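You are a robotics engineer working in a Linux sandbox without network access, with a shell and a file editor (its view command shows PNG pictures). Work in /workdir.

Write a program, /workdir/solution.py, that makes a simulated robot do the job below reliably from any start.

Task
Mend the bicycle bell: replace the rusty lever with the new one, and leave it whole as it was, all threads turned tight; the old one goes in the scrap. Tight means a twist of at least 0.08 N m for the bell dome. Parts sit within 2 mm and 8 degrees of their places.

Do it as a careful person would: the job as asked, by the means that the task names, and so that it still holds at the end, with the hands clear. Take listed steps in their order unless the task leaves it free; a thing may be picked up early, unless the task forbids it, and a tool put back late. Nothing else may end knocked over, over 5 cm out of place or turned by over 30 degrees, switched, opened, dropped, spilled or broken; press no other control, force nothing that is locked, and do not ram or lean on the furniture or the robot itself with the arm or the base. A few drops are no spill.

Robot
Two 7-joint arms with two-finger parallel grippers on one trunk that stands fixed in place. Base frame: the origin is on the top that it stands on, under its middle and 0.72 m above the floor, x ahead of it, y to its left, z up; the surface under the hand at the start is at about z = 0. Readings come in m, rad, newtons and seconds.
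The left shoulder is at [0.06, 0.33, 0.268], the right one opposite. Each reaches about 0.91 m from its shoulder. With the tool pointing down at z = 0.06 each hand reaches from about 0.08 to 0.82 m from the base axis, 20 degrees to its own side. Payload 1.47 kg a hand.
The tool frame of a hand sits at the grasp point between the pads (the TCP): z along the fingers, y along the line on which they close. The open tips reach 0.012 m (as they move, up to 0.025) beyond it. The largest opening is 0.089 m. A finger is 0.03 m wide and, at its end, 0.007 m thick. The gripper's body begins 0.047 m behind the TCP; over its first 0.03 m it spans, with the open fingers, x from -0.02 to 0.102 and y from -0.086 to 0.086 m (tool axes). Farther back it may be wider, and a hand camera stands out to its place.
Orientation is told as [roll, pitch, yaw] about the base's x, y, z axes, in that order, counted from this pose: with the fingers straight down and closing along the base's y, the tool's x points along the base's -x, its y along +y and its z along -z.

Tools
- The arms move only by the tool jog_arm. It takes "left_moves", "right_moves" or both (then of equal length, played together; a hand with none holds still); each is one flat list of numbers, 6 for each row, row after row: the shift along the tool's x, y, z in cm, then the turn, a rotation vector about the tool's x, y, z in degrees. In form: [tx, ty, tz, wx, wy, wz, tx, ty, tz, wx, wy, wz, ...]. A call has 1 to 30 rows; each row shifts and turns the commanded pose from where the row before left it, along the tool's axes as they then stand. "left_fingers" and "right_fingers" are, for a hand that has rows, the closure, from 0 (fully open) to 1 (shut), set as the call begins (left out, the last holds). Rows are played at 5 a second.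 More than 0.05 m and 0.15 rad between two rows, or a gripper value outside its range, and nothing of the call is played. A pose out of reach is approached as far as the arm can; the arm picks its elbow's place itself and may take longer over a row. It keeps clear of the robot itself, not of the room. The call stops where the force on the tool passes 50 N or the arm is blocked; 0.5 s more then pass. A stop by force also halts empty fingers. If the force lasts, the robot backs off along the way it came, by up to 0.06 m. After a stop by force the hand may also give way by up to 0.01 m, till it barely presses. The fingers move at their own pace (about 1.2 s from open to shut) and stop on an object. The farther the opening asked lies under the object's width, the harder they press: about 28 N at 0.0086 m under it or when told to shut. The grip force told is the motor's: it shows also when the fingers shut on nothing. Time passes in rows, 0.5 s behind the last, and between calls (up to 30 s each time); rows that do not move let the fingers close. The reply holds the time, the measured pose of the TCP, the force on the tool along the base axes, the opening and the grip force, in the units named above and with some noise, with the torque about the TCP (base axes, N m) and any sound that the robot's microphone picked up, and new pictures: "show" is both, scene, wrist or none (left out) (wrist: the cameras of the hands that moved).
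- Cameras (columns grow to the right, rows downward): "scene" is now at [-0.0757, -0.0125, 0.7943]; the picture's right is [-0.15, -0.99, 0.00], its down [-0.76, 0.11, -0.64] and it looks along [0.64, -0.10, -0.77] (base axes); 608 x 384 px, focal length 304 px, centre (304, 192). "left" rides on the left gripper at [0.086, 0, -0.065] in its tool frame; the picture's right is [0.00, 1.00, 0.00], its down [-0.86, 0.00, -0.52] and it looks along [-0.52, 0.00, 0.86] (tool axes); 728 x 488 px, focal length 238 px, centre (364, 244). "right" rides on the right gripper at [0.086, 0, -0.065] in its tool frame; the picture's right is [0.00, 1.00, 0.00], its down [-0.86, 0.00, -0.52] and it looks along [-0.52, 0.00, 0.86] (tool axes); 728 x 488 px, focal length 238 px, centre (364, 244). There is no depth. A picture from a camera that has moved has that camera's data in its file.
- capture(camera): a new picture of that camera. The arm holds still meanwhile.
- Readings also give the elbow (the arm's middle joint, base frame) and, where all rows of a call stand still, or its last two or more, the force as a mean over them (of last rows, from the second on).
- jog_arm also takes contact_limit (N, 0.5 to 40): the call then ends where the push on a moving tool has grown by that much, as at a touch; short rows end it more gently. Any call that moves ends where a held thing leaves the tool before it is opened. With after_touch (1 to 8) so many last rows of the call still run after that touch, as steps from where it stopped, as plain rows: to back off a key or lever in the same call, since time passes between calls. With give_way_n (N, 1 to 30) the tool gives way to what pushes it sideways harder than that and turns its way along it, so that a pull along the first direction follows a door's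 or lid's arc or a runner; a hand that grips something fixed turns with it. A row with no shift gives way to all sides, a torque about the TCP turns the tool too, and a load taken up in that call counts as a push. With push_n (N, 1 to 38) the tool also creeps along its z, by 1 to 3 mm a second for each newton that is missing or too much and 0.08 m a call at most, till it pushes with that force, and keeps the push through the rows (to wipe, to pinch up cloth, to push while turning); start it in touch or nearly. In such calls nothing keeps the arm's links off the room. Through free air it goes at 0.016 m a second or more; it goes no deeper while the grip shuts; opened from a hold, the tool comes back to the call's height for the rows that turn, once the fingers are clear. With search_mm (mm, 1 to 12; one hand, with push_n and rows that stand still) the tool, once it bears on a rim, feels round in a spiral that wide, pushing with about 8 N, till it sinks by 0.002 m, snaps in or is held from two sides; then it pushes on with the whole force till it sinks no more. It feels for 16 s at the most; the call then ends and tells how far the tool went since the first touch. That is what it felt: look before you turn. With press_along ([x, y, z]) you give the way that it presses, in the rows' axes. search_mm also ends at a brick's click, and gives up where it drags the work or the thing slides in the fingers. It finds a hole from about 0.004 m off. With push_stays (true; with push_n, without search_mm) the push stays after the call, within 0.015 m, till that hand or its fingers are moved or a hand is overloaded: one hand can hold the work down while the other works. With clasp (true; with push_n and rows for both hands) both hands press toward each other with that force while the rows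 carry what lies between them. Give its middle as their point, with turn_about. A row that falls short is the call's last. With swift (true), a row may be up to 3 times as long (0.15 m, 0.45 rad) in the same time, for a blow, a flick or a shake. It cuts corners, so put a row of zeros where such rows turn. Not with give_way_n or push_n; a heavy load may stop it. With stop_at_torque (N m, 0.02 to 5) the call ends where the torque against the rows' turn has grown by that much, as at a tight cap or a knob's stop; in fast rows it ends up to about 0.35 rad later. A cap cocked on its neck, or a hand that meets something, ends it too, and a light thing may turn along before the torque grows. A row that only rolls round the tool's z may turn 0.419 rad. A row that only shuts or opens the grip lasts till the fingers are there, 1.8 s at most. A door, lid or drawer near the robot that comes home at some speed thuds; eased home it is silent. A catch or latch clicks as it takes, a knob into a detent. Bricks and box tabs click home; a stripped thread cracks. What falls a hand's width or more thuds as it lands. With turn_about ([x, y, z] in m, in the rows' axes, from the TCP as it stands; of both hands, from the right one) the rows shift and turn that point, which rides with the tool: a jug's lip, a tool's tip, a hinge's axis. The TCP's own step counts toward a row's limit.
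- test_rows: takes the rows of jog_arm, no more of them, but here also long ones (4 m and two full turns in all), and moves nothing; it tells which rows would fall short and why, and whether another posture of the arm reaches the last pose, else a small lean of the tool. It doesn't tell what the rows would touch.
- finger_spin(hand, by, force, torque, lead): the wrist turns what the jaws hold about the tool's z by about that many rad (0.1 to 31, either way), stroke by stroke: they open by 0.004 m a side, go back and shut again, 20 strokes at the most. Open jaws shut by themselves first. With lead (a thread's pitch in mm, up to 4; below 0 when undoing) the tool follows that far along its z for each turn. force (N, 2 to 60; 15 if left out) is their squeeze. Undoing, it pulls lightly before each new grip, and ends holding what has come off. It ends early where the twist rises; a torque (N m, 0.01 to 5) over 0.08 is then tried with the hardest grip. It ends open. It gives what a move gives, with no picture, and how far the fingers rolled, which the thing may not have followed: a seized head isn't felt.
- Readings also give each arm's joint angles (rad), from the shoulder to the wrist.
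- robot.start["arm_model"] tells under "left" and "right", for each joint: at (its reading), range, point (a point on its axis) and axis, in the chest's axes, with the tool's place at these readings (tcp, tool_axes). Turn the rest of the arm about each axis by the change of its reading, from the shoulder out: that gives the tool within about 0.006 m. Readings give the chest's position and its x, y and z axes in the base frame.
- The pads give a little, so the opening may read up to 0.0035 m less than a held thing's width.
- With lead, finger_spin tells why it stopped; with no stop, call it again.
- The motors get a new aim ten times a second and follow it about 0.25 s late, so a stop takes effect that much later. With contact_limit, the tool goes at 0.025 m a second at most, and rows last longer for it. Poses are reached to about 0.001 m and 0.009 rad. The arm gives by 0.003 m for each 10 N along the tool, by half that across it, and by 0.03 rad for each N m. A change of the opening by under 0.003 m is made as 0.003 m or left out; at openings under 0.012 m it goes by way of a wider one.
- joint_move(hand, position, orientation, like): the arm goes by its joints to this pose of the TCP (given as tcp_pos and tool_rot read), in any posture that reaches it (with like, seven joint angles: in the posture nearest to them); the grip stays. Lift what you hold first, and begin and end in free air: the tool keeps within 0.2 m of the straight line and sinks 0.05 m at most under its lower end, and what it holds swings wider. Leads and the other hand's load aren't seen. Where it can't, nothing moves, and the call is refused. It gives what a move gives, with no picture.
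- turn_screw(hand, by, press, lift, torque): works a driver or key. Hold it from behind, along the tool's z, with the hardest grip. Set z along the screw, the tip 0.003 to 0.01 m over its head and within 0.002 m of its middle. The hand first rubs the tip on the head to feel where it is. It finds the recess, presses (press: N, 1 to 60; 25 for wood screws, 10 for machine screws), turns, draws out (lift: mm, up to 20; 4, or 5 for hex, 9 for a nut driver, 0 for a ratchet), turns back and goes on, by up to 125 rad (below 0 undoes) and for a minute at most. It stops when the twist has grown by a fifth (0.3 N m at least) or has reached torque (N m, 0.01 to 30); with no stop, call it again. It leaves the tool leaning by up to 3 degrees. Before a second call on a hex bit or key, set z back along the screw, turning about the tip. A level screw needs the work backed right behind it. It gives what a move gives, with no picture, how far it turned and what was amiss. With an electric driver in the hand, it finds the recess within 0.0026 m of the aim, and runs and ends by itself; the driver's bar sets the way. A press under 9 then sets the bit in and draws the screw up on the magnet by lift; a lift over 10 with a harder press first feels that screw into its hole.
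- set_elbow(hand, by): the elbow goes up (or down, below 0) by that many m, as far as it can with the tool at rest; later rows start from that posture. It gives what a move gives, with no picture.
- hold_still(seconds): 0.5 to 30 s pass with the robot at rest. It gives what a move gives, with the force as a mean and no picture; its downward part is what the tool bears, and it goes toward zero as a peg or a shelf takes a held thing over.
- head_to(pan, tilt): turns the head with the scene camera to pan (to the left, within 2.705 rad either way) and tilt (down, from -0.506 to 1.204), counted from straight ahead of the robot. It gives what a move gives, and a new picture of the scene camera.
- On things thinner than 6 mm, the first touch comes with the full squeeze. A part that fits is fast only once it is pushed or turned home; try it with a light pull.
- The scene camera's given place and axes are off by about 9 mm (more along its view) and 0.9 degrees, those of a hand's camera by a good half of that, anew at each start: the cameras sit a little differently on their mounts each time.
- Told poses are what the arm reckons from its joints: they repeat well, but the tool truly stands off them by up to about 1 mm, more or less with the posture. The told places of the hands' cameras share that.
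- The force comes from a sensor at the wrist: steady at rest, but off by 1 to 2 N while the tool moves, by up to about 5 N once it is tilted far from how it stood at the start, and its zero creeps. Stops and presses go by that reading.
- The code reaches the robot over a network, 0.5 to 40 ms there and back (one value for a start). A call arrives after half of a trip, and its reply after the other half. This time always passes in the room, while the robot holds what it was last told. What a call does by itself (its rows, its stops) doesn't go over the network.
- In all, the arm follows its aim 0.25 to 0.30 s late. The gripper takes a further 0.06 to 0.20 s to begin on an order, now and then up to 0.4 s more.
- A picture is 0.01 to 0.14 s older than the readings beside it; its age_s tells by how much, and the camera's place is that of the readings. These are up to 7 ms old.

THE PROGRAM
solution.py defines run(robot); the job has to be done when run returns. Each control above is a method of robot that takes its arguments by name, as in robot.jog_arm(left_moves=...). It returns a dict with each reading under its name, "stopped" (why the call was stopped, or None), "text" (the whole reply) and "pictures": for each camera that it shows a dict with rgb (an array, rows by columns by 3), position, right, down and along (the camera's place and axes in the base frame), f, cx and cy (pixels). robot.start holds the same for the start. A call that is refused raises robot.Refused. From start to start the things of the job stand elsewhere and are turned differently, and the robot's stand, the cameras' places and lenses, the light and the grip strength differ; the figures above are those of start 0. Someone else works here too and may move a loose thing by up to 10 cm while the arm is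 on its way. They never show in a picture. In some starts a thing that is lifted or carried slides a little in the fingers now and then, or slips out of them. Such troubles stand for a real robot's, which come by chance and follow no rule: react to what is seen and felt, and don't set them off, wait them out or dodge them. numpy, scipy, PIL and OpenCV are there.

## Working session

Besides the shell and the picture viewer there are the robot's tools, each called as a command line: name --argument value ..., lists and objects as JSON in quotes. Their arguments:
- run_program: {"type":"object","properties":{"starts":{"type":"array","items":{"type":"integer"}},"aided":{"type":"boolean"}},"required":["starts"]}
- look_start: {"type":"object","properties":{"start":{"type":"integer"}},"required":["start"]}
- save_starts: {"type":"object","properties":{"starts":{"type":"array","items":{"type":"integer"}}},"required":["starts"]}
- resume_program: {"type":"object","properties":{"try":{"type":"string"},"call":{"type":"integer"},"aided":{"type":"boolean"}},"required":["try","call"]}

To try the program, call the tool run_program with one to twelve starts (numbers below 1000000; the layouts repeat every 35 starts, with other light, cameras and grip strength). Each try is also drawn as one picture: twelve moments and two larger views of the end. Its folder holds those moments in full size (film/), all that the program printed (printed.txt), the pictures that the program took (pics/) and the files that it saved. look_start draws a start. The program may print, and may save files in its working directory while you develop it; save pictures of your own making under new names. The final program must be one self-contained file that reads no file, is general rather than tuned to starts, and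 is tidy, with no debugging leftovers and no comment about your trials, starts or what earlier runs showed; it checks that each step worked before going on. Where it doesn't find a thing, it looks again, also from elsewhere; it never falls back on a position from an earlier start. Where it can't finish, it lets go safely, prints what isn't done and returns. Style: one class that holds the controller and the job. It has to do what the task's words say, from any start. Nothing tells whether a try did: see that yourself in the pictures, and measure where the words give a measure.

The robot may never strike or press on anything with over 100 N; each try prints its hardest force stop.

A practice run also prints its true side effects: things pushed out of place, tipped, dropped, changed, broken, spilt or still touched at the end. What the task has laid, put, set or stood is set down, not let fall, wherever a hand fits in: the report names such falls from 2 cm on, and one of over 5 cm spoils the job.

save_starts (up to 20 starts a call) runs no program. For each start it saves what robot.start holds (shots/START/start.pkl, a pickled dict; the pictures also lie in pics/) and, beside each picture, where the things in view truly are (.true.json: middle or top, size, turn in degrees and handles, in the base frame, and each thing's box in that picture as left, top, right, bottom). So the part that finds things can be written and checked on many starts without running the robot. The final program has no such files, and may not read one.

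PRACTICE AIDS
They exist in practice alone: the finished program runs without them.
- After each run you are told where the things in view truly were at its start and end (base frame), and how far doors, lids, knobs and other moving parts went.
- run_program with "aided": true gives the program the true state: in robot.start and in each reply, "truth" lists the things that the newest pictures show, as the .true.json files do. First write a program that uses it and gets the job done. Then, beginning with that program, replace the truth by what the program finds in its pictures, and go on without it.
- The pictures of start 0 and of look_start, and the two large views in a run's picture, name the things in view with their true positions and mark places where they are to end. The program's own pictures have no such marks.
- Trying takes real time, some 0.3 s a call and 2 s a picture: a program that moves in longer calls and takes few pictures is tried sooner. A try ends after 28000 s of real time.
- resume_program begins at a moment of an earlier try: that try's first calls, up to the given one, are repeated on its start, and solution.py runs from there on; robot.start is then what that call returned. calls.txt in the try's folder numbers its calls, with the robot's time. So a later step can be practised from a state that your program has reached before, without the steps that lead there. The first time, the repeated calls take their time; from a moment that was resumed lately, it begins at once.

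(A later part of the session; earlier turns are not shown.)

```bash
cd /workdir; cat src/a_geometry.py; cat src/b_vision.py
```

```text
"""Mends a bicycle bell: opens it, swaps the rusty lever for the new one and closes it tight again.

The things are known by their shapes and found by fitting these to the pictures. Poses are 4 x 4
matrices in the base frame; lengths are in m, but shapes and grips are written down in mm.
"""
from collections import namedtuple
from itertools import product
from types import SimpleNamespace

import cv2
import numpy as np
from scipy.spatial import ConvexHull
from scipy.spatial.transform import Rotation

MM = 0.001
DEG = np.pi / 180


# ---------------------------------------------------------------- poses

def pose(position=(0, 0, 0), rotation=None):
    matrix = np.eye(4)
    matrix[:3, 3] = position
    if rotation is not None:
        matrix[:3, :3] = rotation
    return matrix


def shift(x=0.0, y=0.0, z=0.0):
    return pose((x, y, z))


def turn(x=0.0, y=0.0, z=0.0):
    return pose(rotation=Rotation.from_rotvec([x, y, z]).as_matrix())


def at(x=0.0, y=0.0, z=0.0, yaw=0.0):
    """An upright pose from mm and degrees."""
    return shift(x * MM, y * MM, z * MM) @ turn(z=yaw * DEG)


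def nudge(numbers):
    """A pose from a shift and a rotation vector."""
    return shift(*numbers[:3]) @ turn(*numbers[3:6])


def inverse(matrix):
    return np.linalg.inv(matrix)


def apply(matrix, points):
    return np.asarray(points) @ matrix[:3, :3].T + matrix[:3, 3]


def difference(a, b):
    """The shift and the rotation vector, in the axes of pose a, that lead to pose b."""
    step = inverse(a) @ b
    return np.append(step[:3, 3], Rotation.from_matrix(step[:3, :3]).as_rotvec())


def distance(a, b):
    """How far two poses are apart, seen from above."""
    return np.linalg.norm(a[:2, 3] - b[:2, 3])


def yaw_of(matrix):
    return np.arctan2(matrix[1, 0], matrix[0, 0])


def tilt_of(matrix):
    return np.arccos(np.clip(matrix[2, 2], -1, 1))


def lean_of(axis):
    """The shortest turn from straight up to a unit vector, as a rotation vector."""
    heading = np.arctan2(axis[1], axis[0])
    return np.arccos(np.clip(axis[2], -1, 1)) * np.array([-np.sin(heading), np.cos(heading), 0])


def wrap(angle, period=2 * np.pi):
    return (angle + period / 2) % period - period / 2


def line(start, end, step, angle=0.14):
    """Poses along the straight way between two poses, without the first."""
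    way = difference(start, end)
    count = int(np.ceil(max(np.linalg.norm(way[:3]) / step, np.linalg.norm(way[3:]) / angle, 1e-6)))
    return [start @ nudge(way * k / count) for k in range(1, count + 1)]


DOWN = turn(y=np.pi)


# ---------------------------------------------------------------- shapes

Solid = namedtuple("Solid", "colour corners planes")


def solid(colour, corners, place=np.eye(4)):
    """A convex piece of one colour."""
    corners = apply(place, np.array(corners, float) * MM)
    return Solid(colour, corners, np.unique(ConvexHull(corners).equations.round(7), axis=0))


def box(xs, ys, zs):
    return list(product(xs, ys, zs))


# Applied to the eight corners of a box, this gives points all over it.
FILL = np.array([np.prod(box((1 - a, a), (1 - b, b), (1 - c, c)), axis=1)
                 for a, b, c in product(np.linspace(0, 1, 6), repeat=3)])


def block(xs, ys, zs, bevel):
    """Corners of a box with bevelled edges."""
    inner = [(low + bevel, high - bevel) for low, high in (xs, ys, zs)]
    return box(xs, inner[1], inner[2]) + box(inner[0], ys, inner[2]) + box(inner[0], inner[1], zs)


def lathe(profile, x=0.0, y=0.0):
    """Corners of a body of revolution about an upright axis, from (radius, height) pairs."""
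    angles = np.linspace(0, 2 * np.pi, 36 if profile[0][0] > 8 else 20, endpoint=False)
    return [(x + r * np.cos(a), y + r * np.sin(a), z) for r, z in profile for a in angles]


def disc(radius, bottom, top, x=0.0, y=0.0):
    return lathe([(radius, bottom), (radius, top)], x, y)


def rod(radius, start, end, height):
    """Corners of a level cylinder along x."""
    return [(z, y, x + height) for x, y, z in disc(radius, start, end)]


def corners_of(solids):
    return np.concatenate([piece.corners for piece in solids])


def middle_of(solids, place):
    """Upright axes in the middle of a body."""
    corners = apply(place, corners_of(solids))
    return pose((corners.min(0) + corners.max(0)) / 2)


def bottom_of(solids, place):
    return apply(place, corners_of(solids))[:, 2].min()


def stances(solids, up, level, step=15):
    """The poses, turned by so many degrees each, in which a body rests on a level with one of its directions up."""
    rest = turn(*-lean_of(np.divide(up, np.linalg.norm(up))))
    return [shift(z=level - bottom_of(solids, rest)) @ at(yaw=yaw) @ rest for yaw in range(0, 360, step)]


def entry(piece, origin, rays):
    """How far along each ray a solid begins; infinite where the ray misses it."""
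    height = piece.planes[:, :3] @ origin + piece.planes[:, 3]
    slope = rays @ piece.planes[:, :3].T
    reach = -height / np.where(np.abs(slope) < 1e-12, 1e-12, slope)
    near = np.where(slope < 0, reach, 0).max(1)
    far = np.where(slope >= 0, reach, np.inf).min(1)
    return np.where(near < far, near, np.inf)


def gap(points, solids, place, far=0.1):
    """A lower bound of the distance between some points and a body, told up to far."""
    local, least = apply(inverse(place), points), far
    for piece in solids:
        near = ((local > piece.corners.min(0) - far) & (local < piece.corners.max(0) + far)).all(1)
        least = (local[near] @ piece.planes[:, :3].T + piece.planes[:, 3]).max(1).min(initial=least)
    return least


def lever(pad, top, sides):
    """A lever about its pivot, with the thumb pad along x. Its top may look unlike its sides."""
    pieces = [solid(pad, block((18.2, 36), (-3.45, 3.45), (0, 14), 1.25))]
    for colour, arm, hub in ((sides, (0, 2.45), (0, 6.05)), (top, (2.45, 2.5), (6.05, 6.1))):
        pieces += [solid(colour, disc(4.95, *hub)), solid(colour, box((0, 20), (-3.5, 3.5), arm)),
                   solid(colour, box((0,), (-3, 3), arm) + box((22.3,), (-4.7, 4.7), arm), at(yaw=135))]
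    return pieces + [solid("steel", disc(2.1, 6.1, 6.15))]


def pin(height, place):
    return solid("chrome", lathe([(2, 0), (2, height - 1), (1.1, height)]), place)


# The places of the parts in the stand.
POST, PIVOT, AXLE = at(z=66), at(-9.06, -17.13, 66, -110), at(15.28, -3.18, 66, 164)
CAP = at(z=71.3, yaw=-110)
HUNG = at(6, 0, 64.7) @ turn(y=65 * DEG)        # a dropped dome that has caught on the post by its rim

DOME = lathe([(29, 0), (29, 10), (27.5, 13.9), (22, 20.5), (12, 24.8), (2, 25.3)])
RACK = [solid("red", box((-68, 68), (-34, 34), (0, 5.8))),
        solid("red", box((-63.5, -48.7), (-16.6, 16.6), (3, 53.8))),
        solid("red", box((48.7, 63.5), (-16.6, 16.6), (3, 53.8))),
        solid("steel", rod(11.1, -81, 64, 38.7)),
        solid("black", rod(15, 64, 150, 38.7))]
BASE = [solid("steel", disc(28.25, -0.5, 0), POST),
        solid("steel", box((0, 22.9), (-10.4, 10.4), (-0.5, 0)), PIVOT),
        pin(25.1, POST), pin(8, PIVOT), pin(10.4, AXLE)]
TRAY_WALLS = [box((55,), (-43, 43), (0, 24)) + box((52,), (-48, 48), (0, 24)),
              box((-48, 48), (50,), (0, 24)) + box((-53, 53), (47,), (0, 24))]

# The first solid of each thing has the colour by which it is looked for.
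SHAPES = {
    "stand": RACK + BASE,
    "bell": [solid("gold", DOME, CAP), *RACK, *BASE],
    "dome": [solid("gold", DOME)],
    "striker": [solid("black", box((-21.9, 21.9), (-4.95, 4.95), (13.6, 16.4))),
                solid("gold", disc(5.6, 16.7, 18.35, 16.1)),
                solid("gold", disc(5.6, 16.7, 18.35, -16.1)),
                solid("black", disc(5.6, 13.6, 17.3)),
                solid("hole", disc(2.1, 17.3, 17.35)),
                solid("black", disc(4.9, 0, 13.6))],
    "gear": [solid("cream", disc(10.6, 6, 8.5)),
             solid("cream", disc(4.45, 0, 12.1)),
             solid("hole", disc(2.1, 12.1, 12.15)),
             solid("hole", disc(2.1, -0.05, 0))],
    "rusty lever": lever("rust", "rust", "rust"),
    "new lever": lever("blue", "chrome", "steel"),
    "tray": [solid("gold", box((-55, 55), (-43, 43), (0, 4)) + box((-48, 48), (-50, 50), (0, 4))),
             *(solid("gold", wall, at(yaw=yaw)) for wall, yaw in product(TRAY_WALLS, (0, 180)))],
    "leaflet": [solid("cream", FILL @ (box((-210, 210), (-97, 97), (4,)) + box((-210, 210), (55, 65), (265,))))],
}

# Room that is kept round the thin post, which could pass between the points that stand for the hand.
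GUARD = [solid("steel", disc(10, 66, 91))]


# ---------------------------------------------------------------- pictures

COLOURS = {"table": (155, 190, 165), "red": (160, 45, 45), "gold": (180, 135, 25), "blue": (35, 85, 190),
           "rust": (140, 72, 45), "cream": (215, 212, 195), "steel": (150, 152, 160), "chrome": (150, 150, 155),
           "black": (35, 35, 38), "hole": (5, 5, 5)}
PALETTE = list(COLOURS)
RGB = np.array(list(COLOURS.values()), float)


def colour_masks(rgb):
    """For each colour of the palette, the pixels that may show it."""
    smooth = cv2.GaussianBlur(rgb, (0, 0), 0.7)
    hue, saturation, value = cv2.split(cv2.cvtColor(smooth, cv2.COLOR_RGB2HSV))
    green = 1 - smooth[..., 0] / np.maximum(smooth[..., 1], 1)
    table = (hue > 70) & (hue < 185) & (saturation > 0.04) & (saturation < 0.45) & (value > 50)
    table &= green > 0.4 * (np.percentile(green[table], 85) if table.any() else 0)
    vivid = (saturation > 0.4) & (value > 35)
    hue = (hue + 30) % 360 - 30
    return np.stack([table,
                     vivid & (hue < 11),
                     vivid & (hue > 28) & (hue < 62),
                     vivid & (hue > 205) & (hue < 250) & (value > 60),
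                     vivid & (hue > 7) & (hue < 32),
                     ~table & ~vivid & (value > 110),
                     ~table & ~vivid,
                     ~table,
                     ~table & (value < 100),
                     value >= 0])


def camera_of(picture):
    axes = np.array([picture["right"], picture["down"], picture["along"]], float).T
    return pose(picture["position"], Rotation.from_matrix(axes).as_matrix())


def view_of(picture, carrier=np.eye(4), mount=None, covers=()):
    """A picture with its camera, which sits on a carrier or else where it is told to be.

    covers are bodies in front of the lens whose edges are not to be trusted.
    """
    rgb = np.asarray(picture["rgb"], np.float32)
    return SimpleNamespace(rgb=rgb, masks=colour_masks(rgb), carrier=carrier, covers=list(covers),
                           camera=camera_of(picture) if mount is None else carrier @ mount, focal=picture["f"],
                           centre=np.array([picture["cx"], picture["cy"]]) - 0.5, size=np.array(rgb.shape[1::-1]))


def project(view, points, camera=None):
    local = apply(inverse(view.camera if camera is None else camera), points)
    return local[..., :2] / np.maximum(local[..., 2:], 1e-3) * view.focal + view.centre


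def rays_of(view, pixels):
    flat = (np.asarray(pixels, float) - view.centre) / view.focal
    rays = np.concatenate([flat, np.ones_like(flat[..., :1])], -1) @ view.camera[:3, :3].T
    return rays / np.linalg.norm(rays, axis=-1, keepdims=True)


def on_level(view, pixel, height):
    """Where a pixel's ray meets a level; far off if it does not look down."""
    ray, origin = rays_of(view, pixel), view.camera[:3, 3]
    return origin + ray * (height - origin[2]) / min(ray[2], -1e-3)


def inside(view, pixels):
    return ((pixels >= 2) & (pixels < view.size - 3)).all(-1)


def shows(view, colour, points):
    """Whether the picture has the colour at each of the points."""
    pixels = project(view, points)
    column, row = np.moveaxis(np.clip(pixels.round(), 0, view.size - 1).astype(int), -1, 0)
    return inside(view, pixels) & view.masks[PALETTE.index(colour), row, column]


def paint(view, bodies, corner, size, step=1):
    """The colours that the bodies give a window of the picture; 0 where none of them is."""
    canvas = np.zeros(tuple(size[::-1]), np.uint8)
    pieces = [(apply(place, piece.corners), piece.colour) for solids, place in bodies for piece in solids]
    for corners, colour in sorted(pieces, key=lambda piece: piece[0][:, 2].max()):
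        ahead = corners[(corners - view.camera[:3, 3]) @ view.camera[:3, 2] > 0.02]
        if len(ahead):
            pixels = (project(view, ahead) - corner) / step
            cv2.fillConvexPoly(canvas, cv2.convexHull((pixels * 8).astype(np.int32)), PALETTE.index(colour), shift=3)
    return canvas


def overlay(view, masks, solids, place):
    """Slides a body's likeness over the picture: how well it agrees at best, and by what shift in pixels.

    masks are the picture's colours, but the first tells where it shows what is known to be there.
    """
    pixels = project(view, apply(place, corners_of(solids)))
    extent = np.ptp(pixels, axis=0)
    step = int(np.ceil(extent.max() / 48))
    play = int(extent.max() / step / 2) + 2
    corner = np.floor(pixels.min(0)).astype(int) - 5 * step
    size = (extent / step).astype(int) + 11
    likeness = paint(view, [(solids, place)], corner, size, step)
    body = (likeness > 0).astype(np.uint8)
    ring = cv2.dilate(body, np.ones((7, 7))) - cv2.dilate(body, np.ones((3, 3)))
    columns, rows = (corner[k] + step * np.arange(-play, size[k] + play) for k in (0, 1))
    window = masks[:, np.clip(rows, 0, view.size[1] - 1)[:, None], np.clip(columns, 0, view.size[0] - 1)]
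    window &= inside(view, np.stack(np.meshgrid(columns, rows), -1))

    def count(index, template):
        return cv2.matchTemplate(window[index].astype(np.float32), template.astype(np.float32), cv2.TM_CCORR)

    within = sum(count(index, likeness == index) for index in np.unique(likeness)[1:]) / body.sum()
    scores = within * count(0, ring) / ring.sum()
    row, column = np.unravel_index(scores.argmax(), scores.shape)
    return scores[row, column], (np.array([column, row]) - play) * step


def sightings(view, solids, poses, others, near, radius):
    """Where a body may stand, by its colours: (score, pose) pairs, the best first.

    poses are those to try, apart from their place on the table; it is looked for within the
    radius about the point near.
    """
    known = paint(view, [*others, *view.covers], (0, 0), view.size)
    explained = (known > 0) & np.take_along_axis(view.masks, known[None], 0)[0]
    masks = view.masks & ~explained
    masks[0] |= explained
    key = view.masks[PALETTE.index(solids[0].colour)]
    taken = cv2.dilate((key & explained).astype(np.uint8), np.ones((3, 3)))
    _, _, stats, middles = cv2.connectedComponentsWithStats((key & (taken == 0)).astype(np.uint8))
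    centre = solids[0].corners.mean(0)
    sides = np.sort(np.ptp(solids[0].corners, axis=0))
    span = np.ptp(corners_of(solids), axis=0).max()
    blobs = []
    for area, middle in zip(stats[1:, cv2.CC_STAT_AREA], middles[1:]):
        point = on_level(view, middle, apply(poses[0], centre)[2])
        depth = np.linalg.norm(point - view.camera[:3, 3])
        scale = view.focal / depth
        if (np.linalg.norm(point[:2] - near[:2]) < radius + span / 2
                and max(0.12 * sides[1] * sides[2] * scale ** 2, 4) < area < 3 * (span * scale) ** 2
                and cast(view, [middle], others)[0][0] > depth - 8 * MM):
            blobs.append((-area / scale ** 2, *middle))
    found = []
    for _, *middle in sorted(blobs)[:6]:
        tries = []
        for stance in poses:
            spot = apply(stance, centre)
            score, offset = overlay(view, masks, solids, pose(on_level(view, middle, spot[2]) - spot) @ stance)
            tries.append((score, pose(on_level(view, middle + offset, spot[2]) - spot) @ stance))
        found += sorted(tries, key=lambda pair: -pair[0])[:1]
    return sorted(found, key=lambda pair: -pair[0])


def cast(view, pixels, bodies):
    """The distance and the colour of the first solid that each pixel shows."""
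    rays = rays_of(view, pixels)
    depth, colour = np.full(len(rays), np.inf), np.zeros(len(rays), int)
    for solids, place in bodies:
        origin, local = apply(inverse(place), view.camera[:3, 3]), rays @ place[:3, :3]
        for piece in solids:
            reach = entry(piece, origin, local)
            colour[reach < depth] = PALETTE.index(piece.colour)
            depth = np.minimum(depth, reach)
    return depth, colour


def outline(view, solids, place, others):
    """The visible colour edges of a body: points in its frame, their normals, and the colours on both sides."""
    points, normals, inner = [], [], []
    for piece in solids:
        pixels = project(view, apply(place, piece.corners))
        ring = cv2.convexHull(pixels.astype(np.float32), returnPoints=False)[:, 0]
        ring = np.append(ring, ring[0])
        sides = np.diff(pixels[ring], axis=0)
        run = np.append(0, np.cumsum(np.linalg.norm(sides, axis=1)))
        stops = np.arange(1, run[-1], max(2, run[-1] / 200))
        side = sides[np.searchsorted(run, stops, "right") - 1]
        points.append(np.stack([np.interp(stops, run, axis) for axis in piece.corners[ring].T], 1))
        normals.append(side[:, ::-1] * [1, -1] / np.linalg.norm(side, axis=1, keepdims=True))
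        inner.append(np.full(len(stops), PALETTE.index(piece.colour)))
    points, normals, inner = (np.concatenate(column) for column in (points, normals, inner))
    world = apply(place, points)
    pixels = project(view, world)
    bodies = [(solids, place), *others, *view.covers]
    outer = cast(view, pixels + 1.5 * normals, bodies)[1]
    keep = inside(view, pixels) & (outer != inner) & (cast(view, pixels - 1.5 * normals, bodies)[1] == inner)
    keep &= cast(view, pixels, bodies)[0] > np.linalg.norm(world - view.camera[:3, 3], axis=1) - 1.5 * MM
    for side in (-3, 3):
        keep &= np.isinf(cast(view, pixels + side * normals, view.covers)[0])
    return points[keep], normals[keep], inner[keep], outer[keep]


def edge_strength(view, spots, normals, change):
    """How much the picture changes across each spot in the way that the change of colour expects."""
    def sample(offset):
        grid = np.ascontiguousarray(spots + offset, np.float32)
        return cv2.remap(view.rgb, grid, None, cv2.INTER_LINEAR, borderMode=cv2.BORDER_REPLICATE)

    across, along = 0.75 * normals[:, None], 0.6 * normals[:, None, ::-1] * [1, -1]
    step = sum(sample(side + across) - sample(side - across) for side in (along, -along)) / 2
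    lighter = change.mean(1, keepdims=True)
    tint = change - lighter
    vivid = np.linalg.norm(tint, axis=1, keepdims=True)
    light = np.where(np.abs(lighter) > 70, step.mean(2) * np.sign(lighter), np.abs(step.mean(2)))
    return np.einsum("nkc,nc->nk", step, tint / np.maximum(vivid, 20)) + light * np.where(vivid > 60, 0.25, 0.8)


def match(view, solids, place, others, reach):
    """Pairs a body's edges with those of the picture: points, normals, pixels and weights."""
    points, normals, inner, outer = outline(view, solids, place, others)
    if not len(points):
        return points, normals, normals, np.zeros(0)
    pixels = project(view, apply(place, points))
    offsets = np.arange(-reach, reach + 0.1, 0.5)
    spots = pixels[:, None] + offsets[:, None] * normals[:, None]
    strength = edge_strength(view, spots, normals, RGB[outer] - RGB[inner])
    found = (strength * np.exp(-0.5 * (offsets / reach) ** 2)).argmax(1)
    best = np.clip(found, 1, len(offsets) - 2)
    before, peak, after = (strength[np.arange(len(best)), best + k] for k in (-1, 0, 1))
    fraction = np.clip((after - before) / np.maximum(2 * (2 * peak - before - after), 1e-3), -1, 1)
    weight = np.clip((peak - 4) / 25, 0, 1) * (found == best)
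    return points, normals, pixels + (offsets[best] + 0.5 * fraction)[:, None] * normals, weight


def fit(views, solids, place, spread, others=(), reaches=(5, 3, 2, 2), axes=None, mount=None, guesses=None):
    """Moves a body till its edges lie on those of the pictures.

    spread tells how far it may shift (mm) and turn (degrees) in the given axes, else in its own. With a
    mount, that of the camera is fitted too. guesses tell where each picture by itself shows the body.
    Returns the pose, the share of the outline that was found, and the mount.
    """
    spread = np.array([*spread, 4, 4, 4, 0.6, 0.6, 0.6]) * np.tile(np.repeat([MM, DEG], 3), 2)
    free = np.diag(spread)[(spread > 0) & (np.arange(12) < (6 if mount is None else 12))]
    numbers, share = np.zeros(len(free)), 0.0
    axes = place if axes is None else axes
    local = inverse(axes) @ place

    def poses(values):
        change = values @ free
        return axes @ nudge(change[:6]) @ local, None if mount is None else mount @ nudge(change[6:])

    def misses(values, matches):
        body, seat = poses(values)
        cameras = [view.camera if mount is None else view.carrier @ seat for view in views]
        return np.concatenate([((project(view, apply(body, points), camera) - pixels) * normals).sum(1)
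                               for view, camera, (points, normals, pixels, _) in zip(views, cameras, matches)])

    for reach in reaches:
        bodies, guesses = guesses or [poses(numbers)[0]] * len(views), None
        matches = [match(view, solids, body, others, reach) for view, body in zip(views, bodies)]
        trust = np.concatenate([pairs[3] for pairs in matches])
        if len(trust) < 10:
            return place, 0.0, mount
        for _ in range(4):
            miss = misses(numbers, matches)
            slopes = np.stack([(misses(numbers + 0.01 * unit, matches) - miss) / 0.01 for unit in np.eye(len(free))], 1)
            weighted = slopes.T * trust / (1 + (miss / (0.3 * reach)) ** 2)
            numbers = numbers - np.linalg.solve(weighted @ slopes + np.eye(len(free)), weighted @ miss + numbers)
        share = np.mean((trust > 0.15) & (np.abs(misses(numbers, matches)) < 1.0))
        if mount is not None:
            for view in views:
                view.camera = view.carrier @ poses(numbers)[1]
    return poses(numbers)[0], share, poses(numbers)[1]


def recognise(views, solids, rests, levels, others, near, guesses=()):
    """How a body lies near a point, from pictures of several sides: how well that fits, and its pose.

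    rests are the directions in it that may point up, levels the heights on which it may lie. That it
    leans or hangs on something is believed only if it fits clearly better.
    """
    guesses, results = list(guesses), [(0.0, None)]
    for up, level in product(rests, levels):
        poses = stances(solids, up, level)
        found = [pair for view in views for pair in sightings(view, solids, poses, others, near, 0.04)]
        guesses += [place for score, place in sorted(found, key=lambda pair: -pair[0])[:2] if score > 0.25]
    for place in guesses:
        for spread, doubt in (((5, 5, 0, 0, 0, 10), 0.0), ((5, 5, 3, 10, 10, 10), 0.1)):
            place, share, _ = fit(views, solids, place, spread, others, (8, 5, 3, 2, 2), middle_of(solids, place))
            if bottom_of(solids, place) > min(levels) - 2.5 * MM:
                results.append((share - doubt, place))
    return max(results, key=lambda result: result[0])
```

```bash
cd /workdir; cat src/c_robot.py
```

```text
# ---------------------------------------------------------------- the table top

CELL = 0.01
CELLS = np.stack(np.meshgrid(np.arange(-0.2, 1.1, CELL), np.arange(-1, 1, CELL), indexing="ij"), -1)


def leaflet_likeness(views, place):
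    """How well a pose explains the pictures: the face is pale with red drawings, and hides the table."""
    x, z = np.meshgrid(np.arange(-0.2, 0.21, 0.01), np.arange(0.01, 0.26, 0.01))
    face = apply(place, np.stack([x, -0.097 + 0.57 * z, z], -1))
    pale, red, table = (np.any([shows(view, colour, face) for view in views], 0).mean()
                        for colour in ("cream", "red", "table"))
    return pale * min(red / 0.01, 1) * (1 - table) ** 4


def find_leaflet(views, bare, stand):
    """The pose of the leaflet that faces the stand, by its footprint in the bare table; None if it is not seen."""
    grid = np.stack(np.meshgrid(*[np.arange(-28, 29) * CELL] * 2, indexing="ij"), -1)
    best, found = 0.08, None
    for yaw in np.arange(0, 360, 3) * DEG:
        x, y = np.moveaxis(grid @ turn(z=yaw)[:2, :2], -1, 0)
        front, depth = np.abs(x) < 0.21, np.abs(y + 0.047) < 0.05
        zones = (front & depth, front & (np.abs(y + 0.112) < 0.015), depth & (np.abs(np.abs(x) - 0.225) < 0.015))
        under, before, beside = (cv2.filter2D(bare.astype(np.float32), -1, zone / zone.sum()) for zone in zones)
        x, y = np.moveaxis((stand[:2, 3] - CELLS) @ turn(z=yaw)[:2, :2], -1, 0)
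        scores = (1 - under) ** 2 * before * (0.5 + beside) / 1.5 * (np.abs(x) < -1.5 * y) * (np.hypot(x, y) < 0.6)
        for row, column in np.argwhere((scores == cv2.dilate(scores, np.ones((15, 15)))) & (scores > 0.25)):
            place = shift(*CELLS[row, column], stand[2, 3]) @ turn(z=yaw)
            score = scores[row, column] * leaflet_likeness(views, place)
            if score > best:
                best, found = score, place
    if found is None:
        return None
    fits = [fit(views, SHAPES["leaflet"], found @ at(x), (20, 5, 0, 0, 0, 2), reaches=(20, 10, 5, 3))
            for x in (0, -25, 25)]
    return max(fits, key=lambda result: result[1])[0]


def table_top(bare, points):
    """The largest patch of bare table, and the lines that bound it together with some other points."""
    labels = cv2.connectedComponents(cv2.morphologyEx(bare.astype(np.uint8), cv2.MORPH_OPEN, np.ones((3, 3))))[1]
    patch = labels == np.bincount(labels[labels > 0]).argmax()
    return patch, ConvexHull(np.vstack([CELLS[patch], points])).equations


def is_littered(view, spot, bodies):
    """Whether a picture shows something on the table round a spot, other than the bodies."""
    grid = np.array([(x, y, 0) for x, y in product(range(-44, 45, 2), repeat=2) if np.hypot(x, y) < 45])
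    points = apply(spot, grid * MM)
    pixels = project(view, points)
    hidden = cv2.dilate(paint(view, [*bodies, *view.covers], (0, 0), view.size), np.ones((9, 9)))
    seen = inside(view, pixels)
    column, row = pixels[seen].round().astype(int).T
    return np.sum((hidden[row, column] == 0) & ~shows(view, "table", points[seen])) > 30


# ---------------------------------------------------------------- the robot's shape

HANDS = ("left", "right")
WIDEST = 0.089
FINGER = 15 * MM
UPPER_ARM, FOREARM, WRIST_BACK, WRIST_SIDE = 0.298, 0.351, 0.247, 0.076
PALM = box((-33, 33), (-55, 55), (-58, -45))


def tip_reach(opening):
    """How far the fingertips stand out beyond the TCP."""
    return np.interp(opening, [0, 0.008, 0.02, 0.04, 0.058, 0.07, WIDEST],
                     [24.6, 25.5, 25.7, 24.6, 21.9, 19.1, 12.6]) * MM


def finger_corners(opening, slack=0.0):
    """The eight corners, in mm and tool axes, of each finger and of its linkage."""
    half, tip, side = opening / 2 / MM - slack, tip_reach(opening) / MM + slack, FINGER / MM + slack
    finger = ((half, half + 7 + 2 * slack, tip), (half, half + 14 + 2 * slack, tip - 45))
    linkage = ((half, half + 22, tip - 45), (0, 55 + 0.7 * half, -70))
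    return [[(x, sign * y, z) for x in (-side, side) for inner, outer, z in levels for y in (inner, outer)]
            for levels in (finger, linkage) for sign in (-1, 1)]


def hand_points(opening):
    """Points that fill the fingers, the gripper's body and its camera, in tool axes."""
    body = box((-58, 40), (-70, 70), (-85, -170))
    camera = [(x, y, z) for front, z in ((82, -47), (120, -95)) for x in (-20, front) for y in (-45, 45)]
    return np.concatenate([FILL @ corners for corners in [*finger_corners(opening), body, camera]]) * MM


def arm_points(shoulder, tool):
    """Points along an arm with its elbow up, from the shoulder to the gripper; None beyond its reach."""
    back = tool[:3, 3] - WRIST_BACK * tool[:3, 2]
    away = (back - shoulder) * [1, 1, 0]
    away -= (away @ tool[:3, 2]) * tool[:3, 2]
    wrist = back - WRIST_SIDE * away / np.linalg.norm(away)
    length = np.linalg.norm(wrist - shoulder)
    if not 0.14 < length < 0.635:
        return None
    along = (wrist - shoulder) / length
    upward = np.array([0, 0, 1]) - along[2] * along
    share = (UPPER_ARM ** 2 + length ** 2 - FOREARM ** 2) / (2 * length)
    elbow = shoulder + share * along + np.sqrt(UPPER_ARM ** 2 - share ** 2) * upward / np.linalg.norm(upward)
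    joints = [shoulder, elbow, wrist, back, (back + tool[:3, 3]) / 2]
    return np.concatenate([np.linspace(a, b, 8) for a, b in zip(joints, joints[1:])])


def wrist_stretched(shoulder, tool):
    """Whether the hand leans out so far that it comes in line with the forearm, where the wrist flips over."""
    away = tool[:2, 3] - shoulder[:2]
    radius = np.linalg.norm(away)
    return tool[:2, 2] @ away / radius > np.sin(np.interp(radius, [0.55, 0.8], [33, 47]) * DEG)


def to_polar(shoulder, tool):
    """A tool pose as radius, azimuth and height about a shoulder, twist, roll and pitch.

    The twist runs from 0 to a full turn, as the last joint does, which cannot pass 0.
    """
    x, y = tool[:2, 3] - shoulder[:2]
    azimuth = np.arctan2(y, x)
    local = turn(z=-azimuth) @ tool @ DOWN
    lean = lean_of(local[:3, 2])
    twist = yaw_of(turn(*-lean) @ local) % (2 * np.pi)
    return np.array([np.hypot(x, y), azimuth, tool[2, 3], twist, *apply(turn(z=-twist), lean)[:2]])


def from_polar(shoulder, radius, azimuth, height, twist, *lean):
    return shift(*shoulder[:2], height) @ turn(z=azimuth) @ shift(radius) @ turn(z=twist) @ turn(*lean) @ DOWN


def sweep(start, end, height, bow):
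    """Polar poses in small steps at a height from over one to over another, bowed up and toward an easy reach."""
    change = end - start
    shifts = (np.hypot(change[0], change[1] * max(start[0], end[0])) + 4 * bow) / 0.03
    turns = (abs(change[1] + change[3]) + np.hypot(*change[4:])) / 0.12
    places = np.linspace(start, end, int(max(shifts, turns)) + 2)
    arch = np.sin(np.linspace(0, np.pi, len(places)))
    places[:, 0] += arch * np.clip(0.45 - places[:, 0], -bow, bow)
    places[:, 2] = height + 0.7 * bow * arch
    return places


def outward(lean, twist):
    """The roll and the pitch with which the fingers point away from the shoulder."""
    return apply(turn(z=-twist), (0, -lean, 0))[:2]


# ---------------------------------------------------------------- the parts of the bell

# seat: its pose in the stand; tips: where the fingertips take it; width: the opening that holds it;
# pin: how high over its seat it meets its pin; period: the turn after which it looks the same, 0 if round;
# pinches: pairs of points by which it can be held.
Part = namedtuple("Part", "seat tips width pin period pinches")

# tool: the tool's pose in the part; width: the opening expected on the part; least: the least that counts as a hold;
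# opening, shut: the openings that are asked for to come at the part and to hold it.
Grip = namedtuple("Grip", "tool width least opening shut")

LEVER = Part(PIVOT, at(30, 0, 4.3), 7 * MM, 8 * MM, 360 * DEG,
             [((28, -3.5, 7), (28, 3.5, 7)), ((28, 0, 0), (28, 0, 14)), ((36, 0, 7), (-19.1, 12.4, 1.2))])
PARTS = {"dome": Part(CAP, at(z=2.8), 57 * MM, 6 * MM, 0, [((0, -28.5, 5), (0, 28.5, 5))]),
         "striker": Part(POST, at(-6, 0, 11.3, 180), 10.8 * MM, 24.9 * MM, 180 * DEG,
                         [((0, -5.4, 12), (0, 5.4, 12)), ((-21.9, 0, 14.5), (21.9, 0, 14.5))]),
         "gear": Part(AXLE, at(-4, 0, 4), 19.6 * MM, 10.4 * MM, 0, [((0, -9.8, 7.2), (0, 9.8, 7.2))]),
         "rusty lever": LEVER,
         "new lever": LEVER}

# The directions in a thing that may point up when it lies at rest.
UP, UNDER = (0, 0, 1), (0, 0, -1)
LEVER_RESTS = [UP, (0, 1, 0), (-0.31, -0.95, 0), (0.29, 0, -0.96), (0, -0.56, -0.83)]
RESTS = {"dome": [UP, UNDER],
         "striker": [UP, UNDER, (0, 1, 0.11), (-0.63, 0, 0.78)],
         "gear": [UP, UNDER, (0.68, 0, 0.73), (1, 0, 0)],
         "rusty lever": LEVER_RESTS,
         "new lever": LEVER_RESTS,
         "tray": [UP]}

DOME_TOP = 96.6 * MM            # over the table
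TRAY_FLOOR = 4 * MM
PLAY = 11 * MM                  # by which the fingers open wider than a part
ROOM = {"leaflet": 25 * MM}     # the distance that is kept from a thing, where it is more than usual
ARM_ROOM = 0.07                 # the distance that the middle line of an arm keeps from all things
BACK = shift(z=-0.045)          # from where the tool comes at a loose part
LIFT = 0.035                    # how high a part is carried over where it is to go
HOVER = 0.06                    # how high the tool waits over the bell and the tray
HIGH = 0.33                     # the height that clears everything on the table
STROKE = 45 * DEG               # how far the hand turns to either side as it works the thread
RESERVE = 5 * DEG               # of the thread, left unused before its hard stop
TIGHT = 0.115                   # N m, safely over the 0.08 that is asked
CAUGHT = 0.2                    # N m, at the end of a stroke that should have run freely
ATTEMPTS = 10                   # for each step of the job


def grip_of(tool, width, firm=True):
    least = width - 3 * MM if firm else 3 * MM
    return Grip(tool, width, least, width + PLAY, max(least - 7 * MM, 0))


def fitting_grips(name):
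    """The grips, in a part's axes, with which it goes in and out of the bell; the best first."""
    part, grips = PARTS[name], []
    for yaw, pitch in product((0, np.pi), (0,) if name == "dome" else (0, -6 * DEG, 6 * DEG)):
        tips = part.tips @ turn(z=yaw) @ shift(z=FINGER * abs(np.sin(pitch))) @ DOWN @ turn(y=pitch)
        grips.append(grip_of(tips @ shift(z=-tip_reach(part.width)), part.width))
    return grips


def spins(name):
    """The turns about its axis that leave a part as it is; the smallest first."""
    step = round(PARTS[name].period / DEG) or 30
    return [at(yaw=yaw) for yaw in sorted(range(0, 360, step), key=lambda yaw: abs(wrap(yaw, 360)))]


def turned_like(name, place, other):
    """Of the poses in which a part looks the same, the one that is turned most like another pose."""
    angle, period = difference(place, other)[5], PARTS[name].period
    return place @ turn(z=angle - (wrap(angle, period) if period else 0))


def gear_is_reversed(views, place):
    """Whether the gear's ends are mixed up in a pose: the brightness ripples round its pinion, not round its hub."""
    angles, votes = np.linspace(0, 2 * np.pi, 72, endpoint=False), 0
    for view in views:
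        sight = apply(inverse(place), view.camera[:3, 3])
        ring = np.stack([3.9 * np.cos(angles), 3.9 * np.sin(angles), np.full(72, 12.1 * (sight[2] > 0))], 1)
        pixels = project(view, apply(place, ring * MM))[None].astype(np.float32)
        ripple = np.abs(np.fft.rfft(cv2.remap(view.rgb, pixels, None, cv2.INTER_CUBIC)[0].mean(1)))[9:11].max() / 36
        if abs(sight[2]) > 0.5 * np.linalg.norm(sight):
            votes += np.tanh(np.log(ripple / 5 + 1e-6)) * np.sign(sight[2])
    return votes > 0


def setting_pitch(name, held, width):
    """The pitch at which the hand sets a part down best, upright and from no height, and how bad that is."""
    pitches = np.arange(-42, 73) * DEG
    ups = np.array([np.sin(pitches), 0 * pitches, -np.cos(pitches)])
    tilts = np.arccos(np.clip(held[:3, 2] @ ups, -1, 1))
    falls = (apply(held, corners_of(SHAPES[name])) @ ups).min(0) - (hand_points(width) @ ups).min(0)
    costs = (tilts + 0.1 * np.abs(pitches)) / DEG + (np.maximum(falls, 0) / (6 * MM)) ** 2
    return pitches[costs.argmin()], costs.min()


def pinch_grips(name, place, ends):
    """Cost, tool pose and width of each grip on two points of a part that keeps off the rest of it and the ground."""
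    x, y, z = ends[1] - ends[0]
    width, corners = np.hypot(x, y), apply(place, corners_of(SHAPES[name]))
    if abs(z) > 0.4 * width:
        return
    tip, hand = tip_reach(width), hand_points(width)
    for side, pitch, aside in product((1, -1), (0, 15, -15, 30, -30, -42, 45, 58, 68), (0, 4, -4, 8, -8, 11, -11)):
        tool = pose(ends.mean(0)) @ turn(z=np.arctan2(-side * x, side * y)) @ DOWN @ turn(y=pitch * DEG)
        tool = tool @ shift(aside * MM, 0, -tip)
        across, _, along = apply(inverse(tool), ends).T
        room = (apply(tool, hand)[:, 2].min() - corners[:, 2].min() - 0.8 * MM) / np.cos(pitch * DEG)
        hold = min(5 * MM, tip + room - along.max())
        tool = tool @ shift(z=along.max() + hold - tip)
        x_off, y_off, depth = apply(inverse(tool), corners).T
        in_the_way = (np.abs(x_off) < FINGER + MM) & (np.abs(y_off) > width / 2 + 2 * MM) & (depth < tip + MM)
        if hold > 1.8 * MM and np.abs(across).max() < 12 * MM and not in_the_way.any():
            cost = setting_pitch(name, inverse(tool) @ place, width)[1] - 2 * hold / MM
            yield cost + 0.1 * abs(pitch) + 0.2 * abs(aside), inverse(place) @ tool, width


def span_of(corners, direction):
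    """Where two faces that close along a level direction meet a body, as points straight across from each other."""
    along = corners @ direction
    middle = np.mean([corners[np.abs(along - end) < 0.5 * MM].mean(0) for end in (along.min(), along.max())], 0)
    return middle + np.outer((-0.5, 0.5), direction) * np.ptp(along)


def loose_grips(name, place):
    """The grips, in a part's axes, that take it however it lies.

    Those come first that can set it down most upright, and those last that just close on its outermost points.
    """
    lean, corners = lean_of(place[2, :3]), apply(place, corners_of(SHAPES[name]))
    facing = place @ turn(z=np.arctan2(-lean[0], lean[1]) * (PARTS[name].period == 0))
    firm = [apply(facing @ spin, np.array(ends) * MM)
            for spin in spins(name) if spin[0, 0] > -0.1 for ends in PARTS[name].pinches]
    rough = [span_of(corners, at(yaw=yaw)[:3, 0]) for yaw in range(0, 180, 20)]
    for pinches in (firm, rough):
        rated = sorted((grip for ends in pinches for grip in pinch_grips(name, place, ends)), key=lambda grip: grip[0])
        yield from (grip_of(tool, width, pinches is firm) for _, tool, width in rated)


def presses(name, place):
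    """Tool poses with the shut fingertips just over the top of some piece of a part; the most upright first."""
    pieces = [apply(place, piece.corners) for piece in SHAPES[name]]
    tops = np.unique([piece[piece[:, 2] > piece[:, 2].max() - MM].mean(0).round(3) for piece in pieces], axis=0)
    tip = np.array(box((-10, 10), (-4, 4), (0,))) * MM + [0, 0, tip_reach(0)]
    for lean, heading, yaw in product((0, 15, 30, 45, 60), range(0, 360, 30), range(0, 360, 30)):
        tool = at(yaw=heading) @ turn(y=lean * DEG) @ at(yaw=yaw) @ DOWN
        corners = apply(tool, tip)
        lowest = corners[corners[:, 2] < corners[:, 2].min() + MM].mean(0)
        if lean or not heading:
            yield from (pose(top - lowest + [0, 0, 3 * MM]) @ tool for top in sorted(tops, key=lambda top: -top[2]))
```

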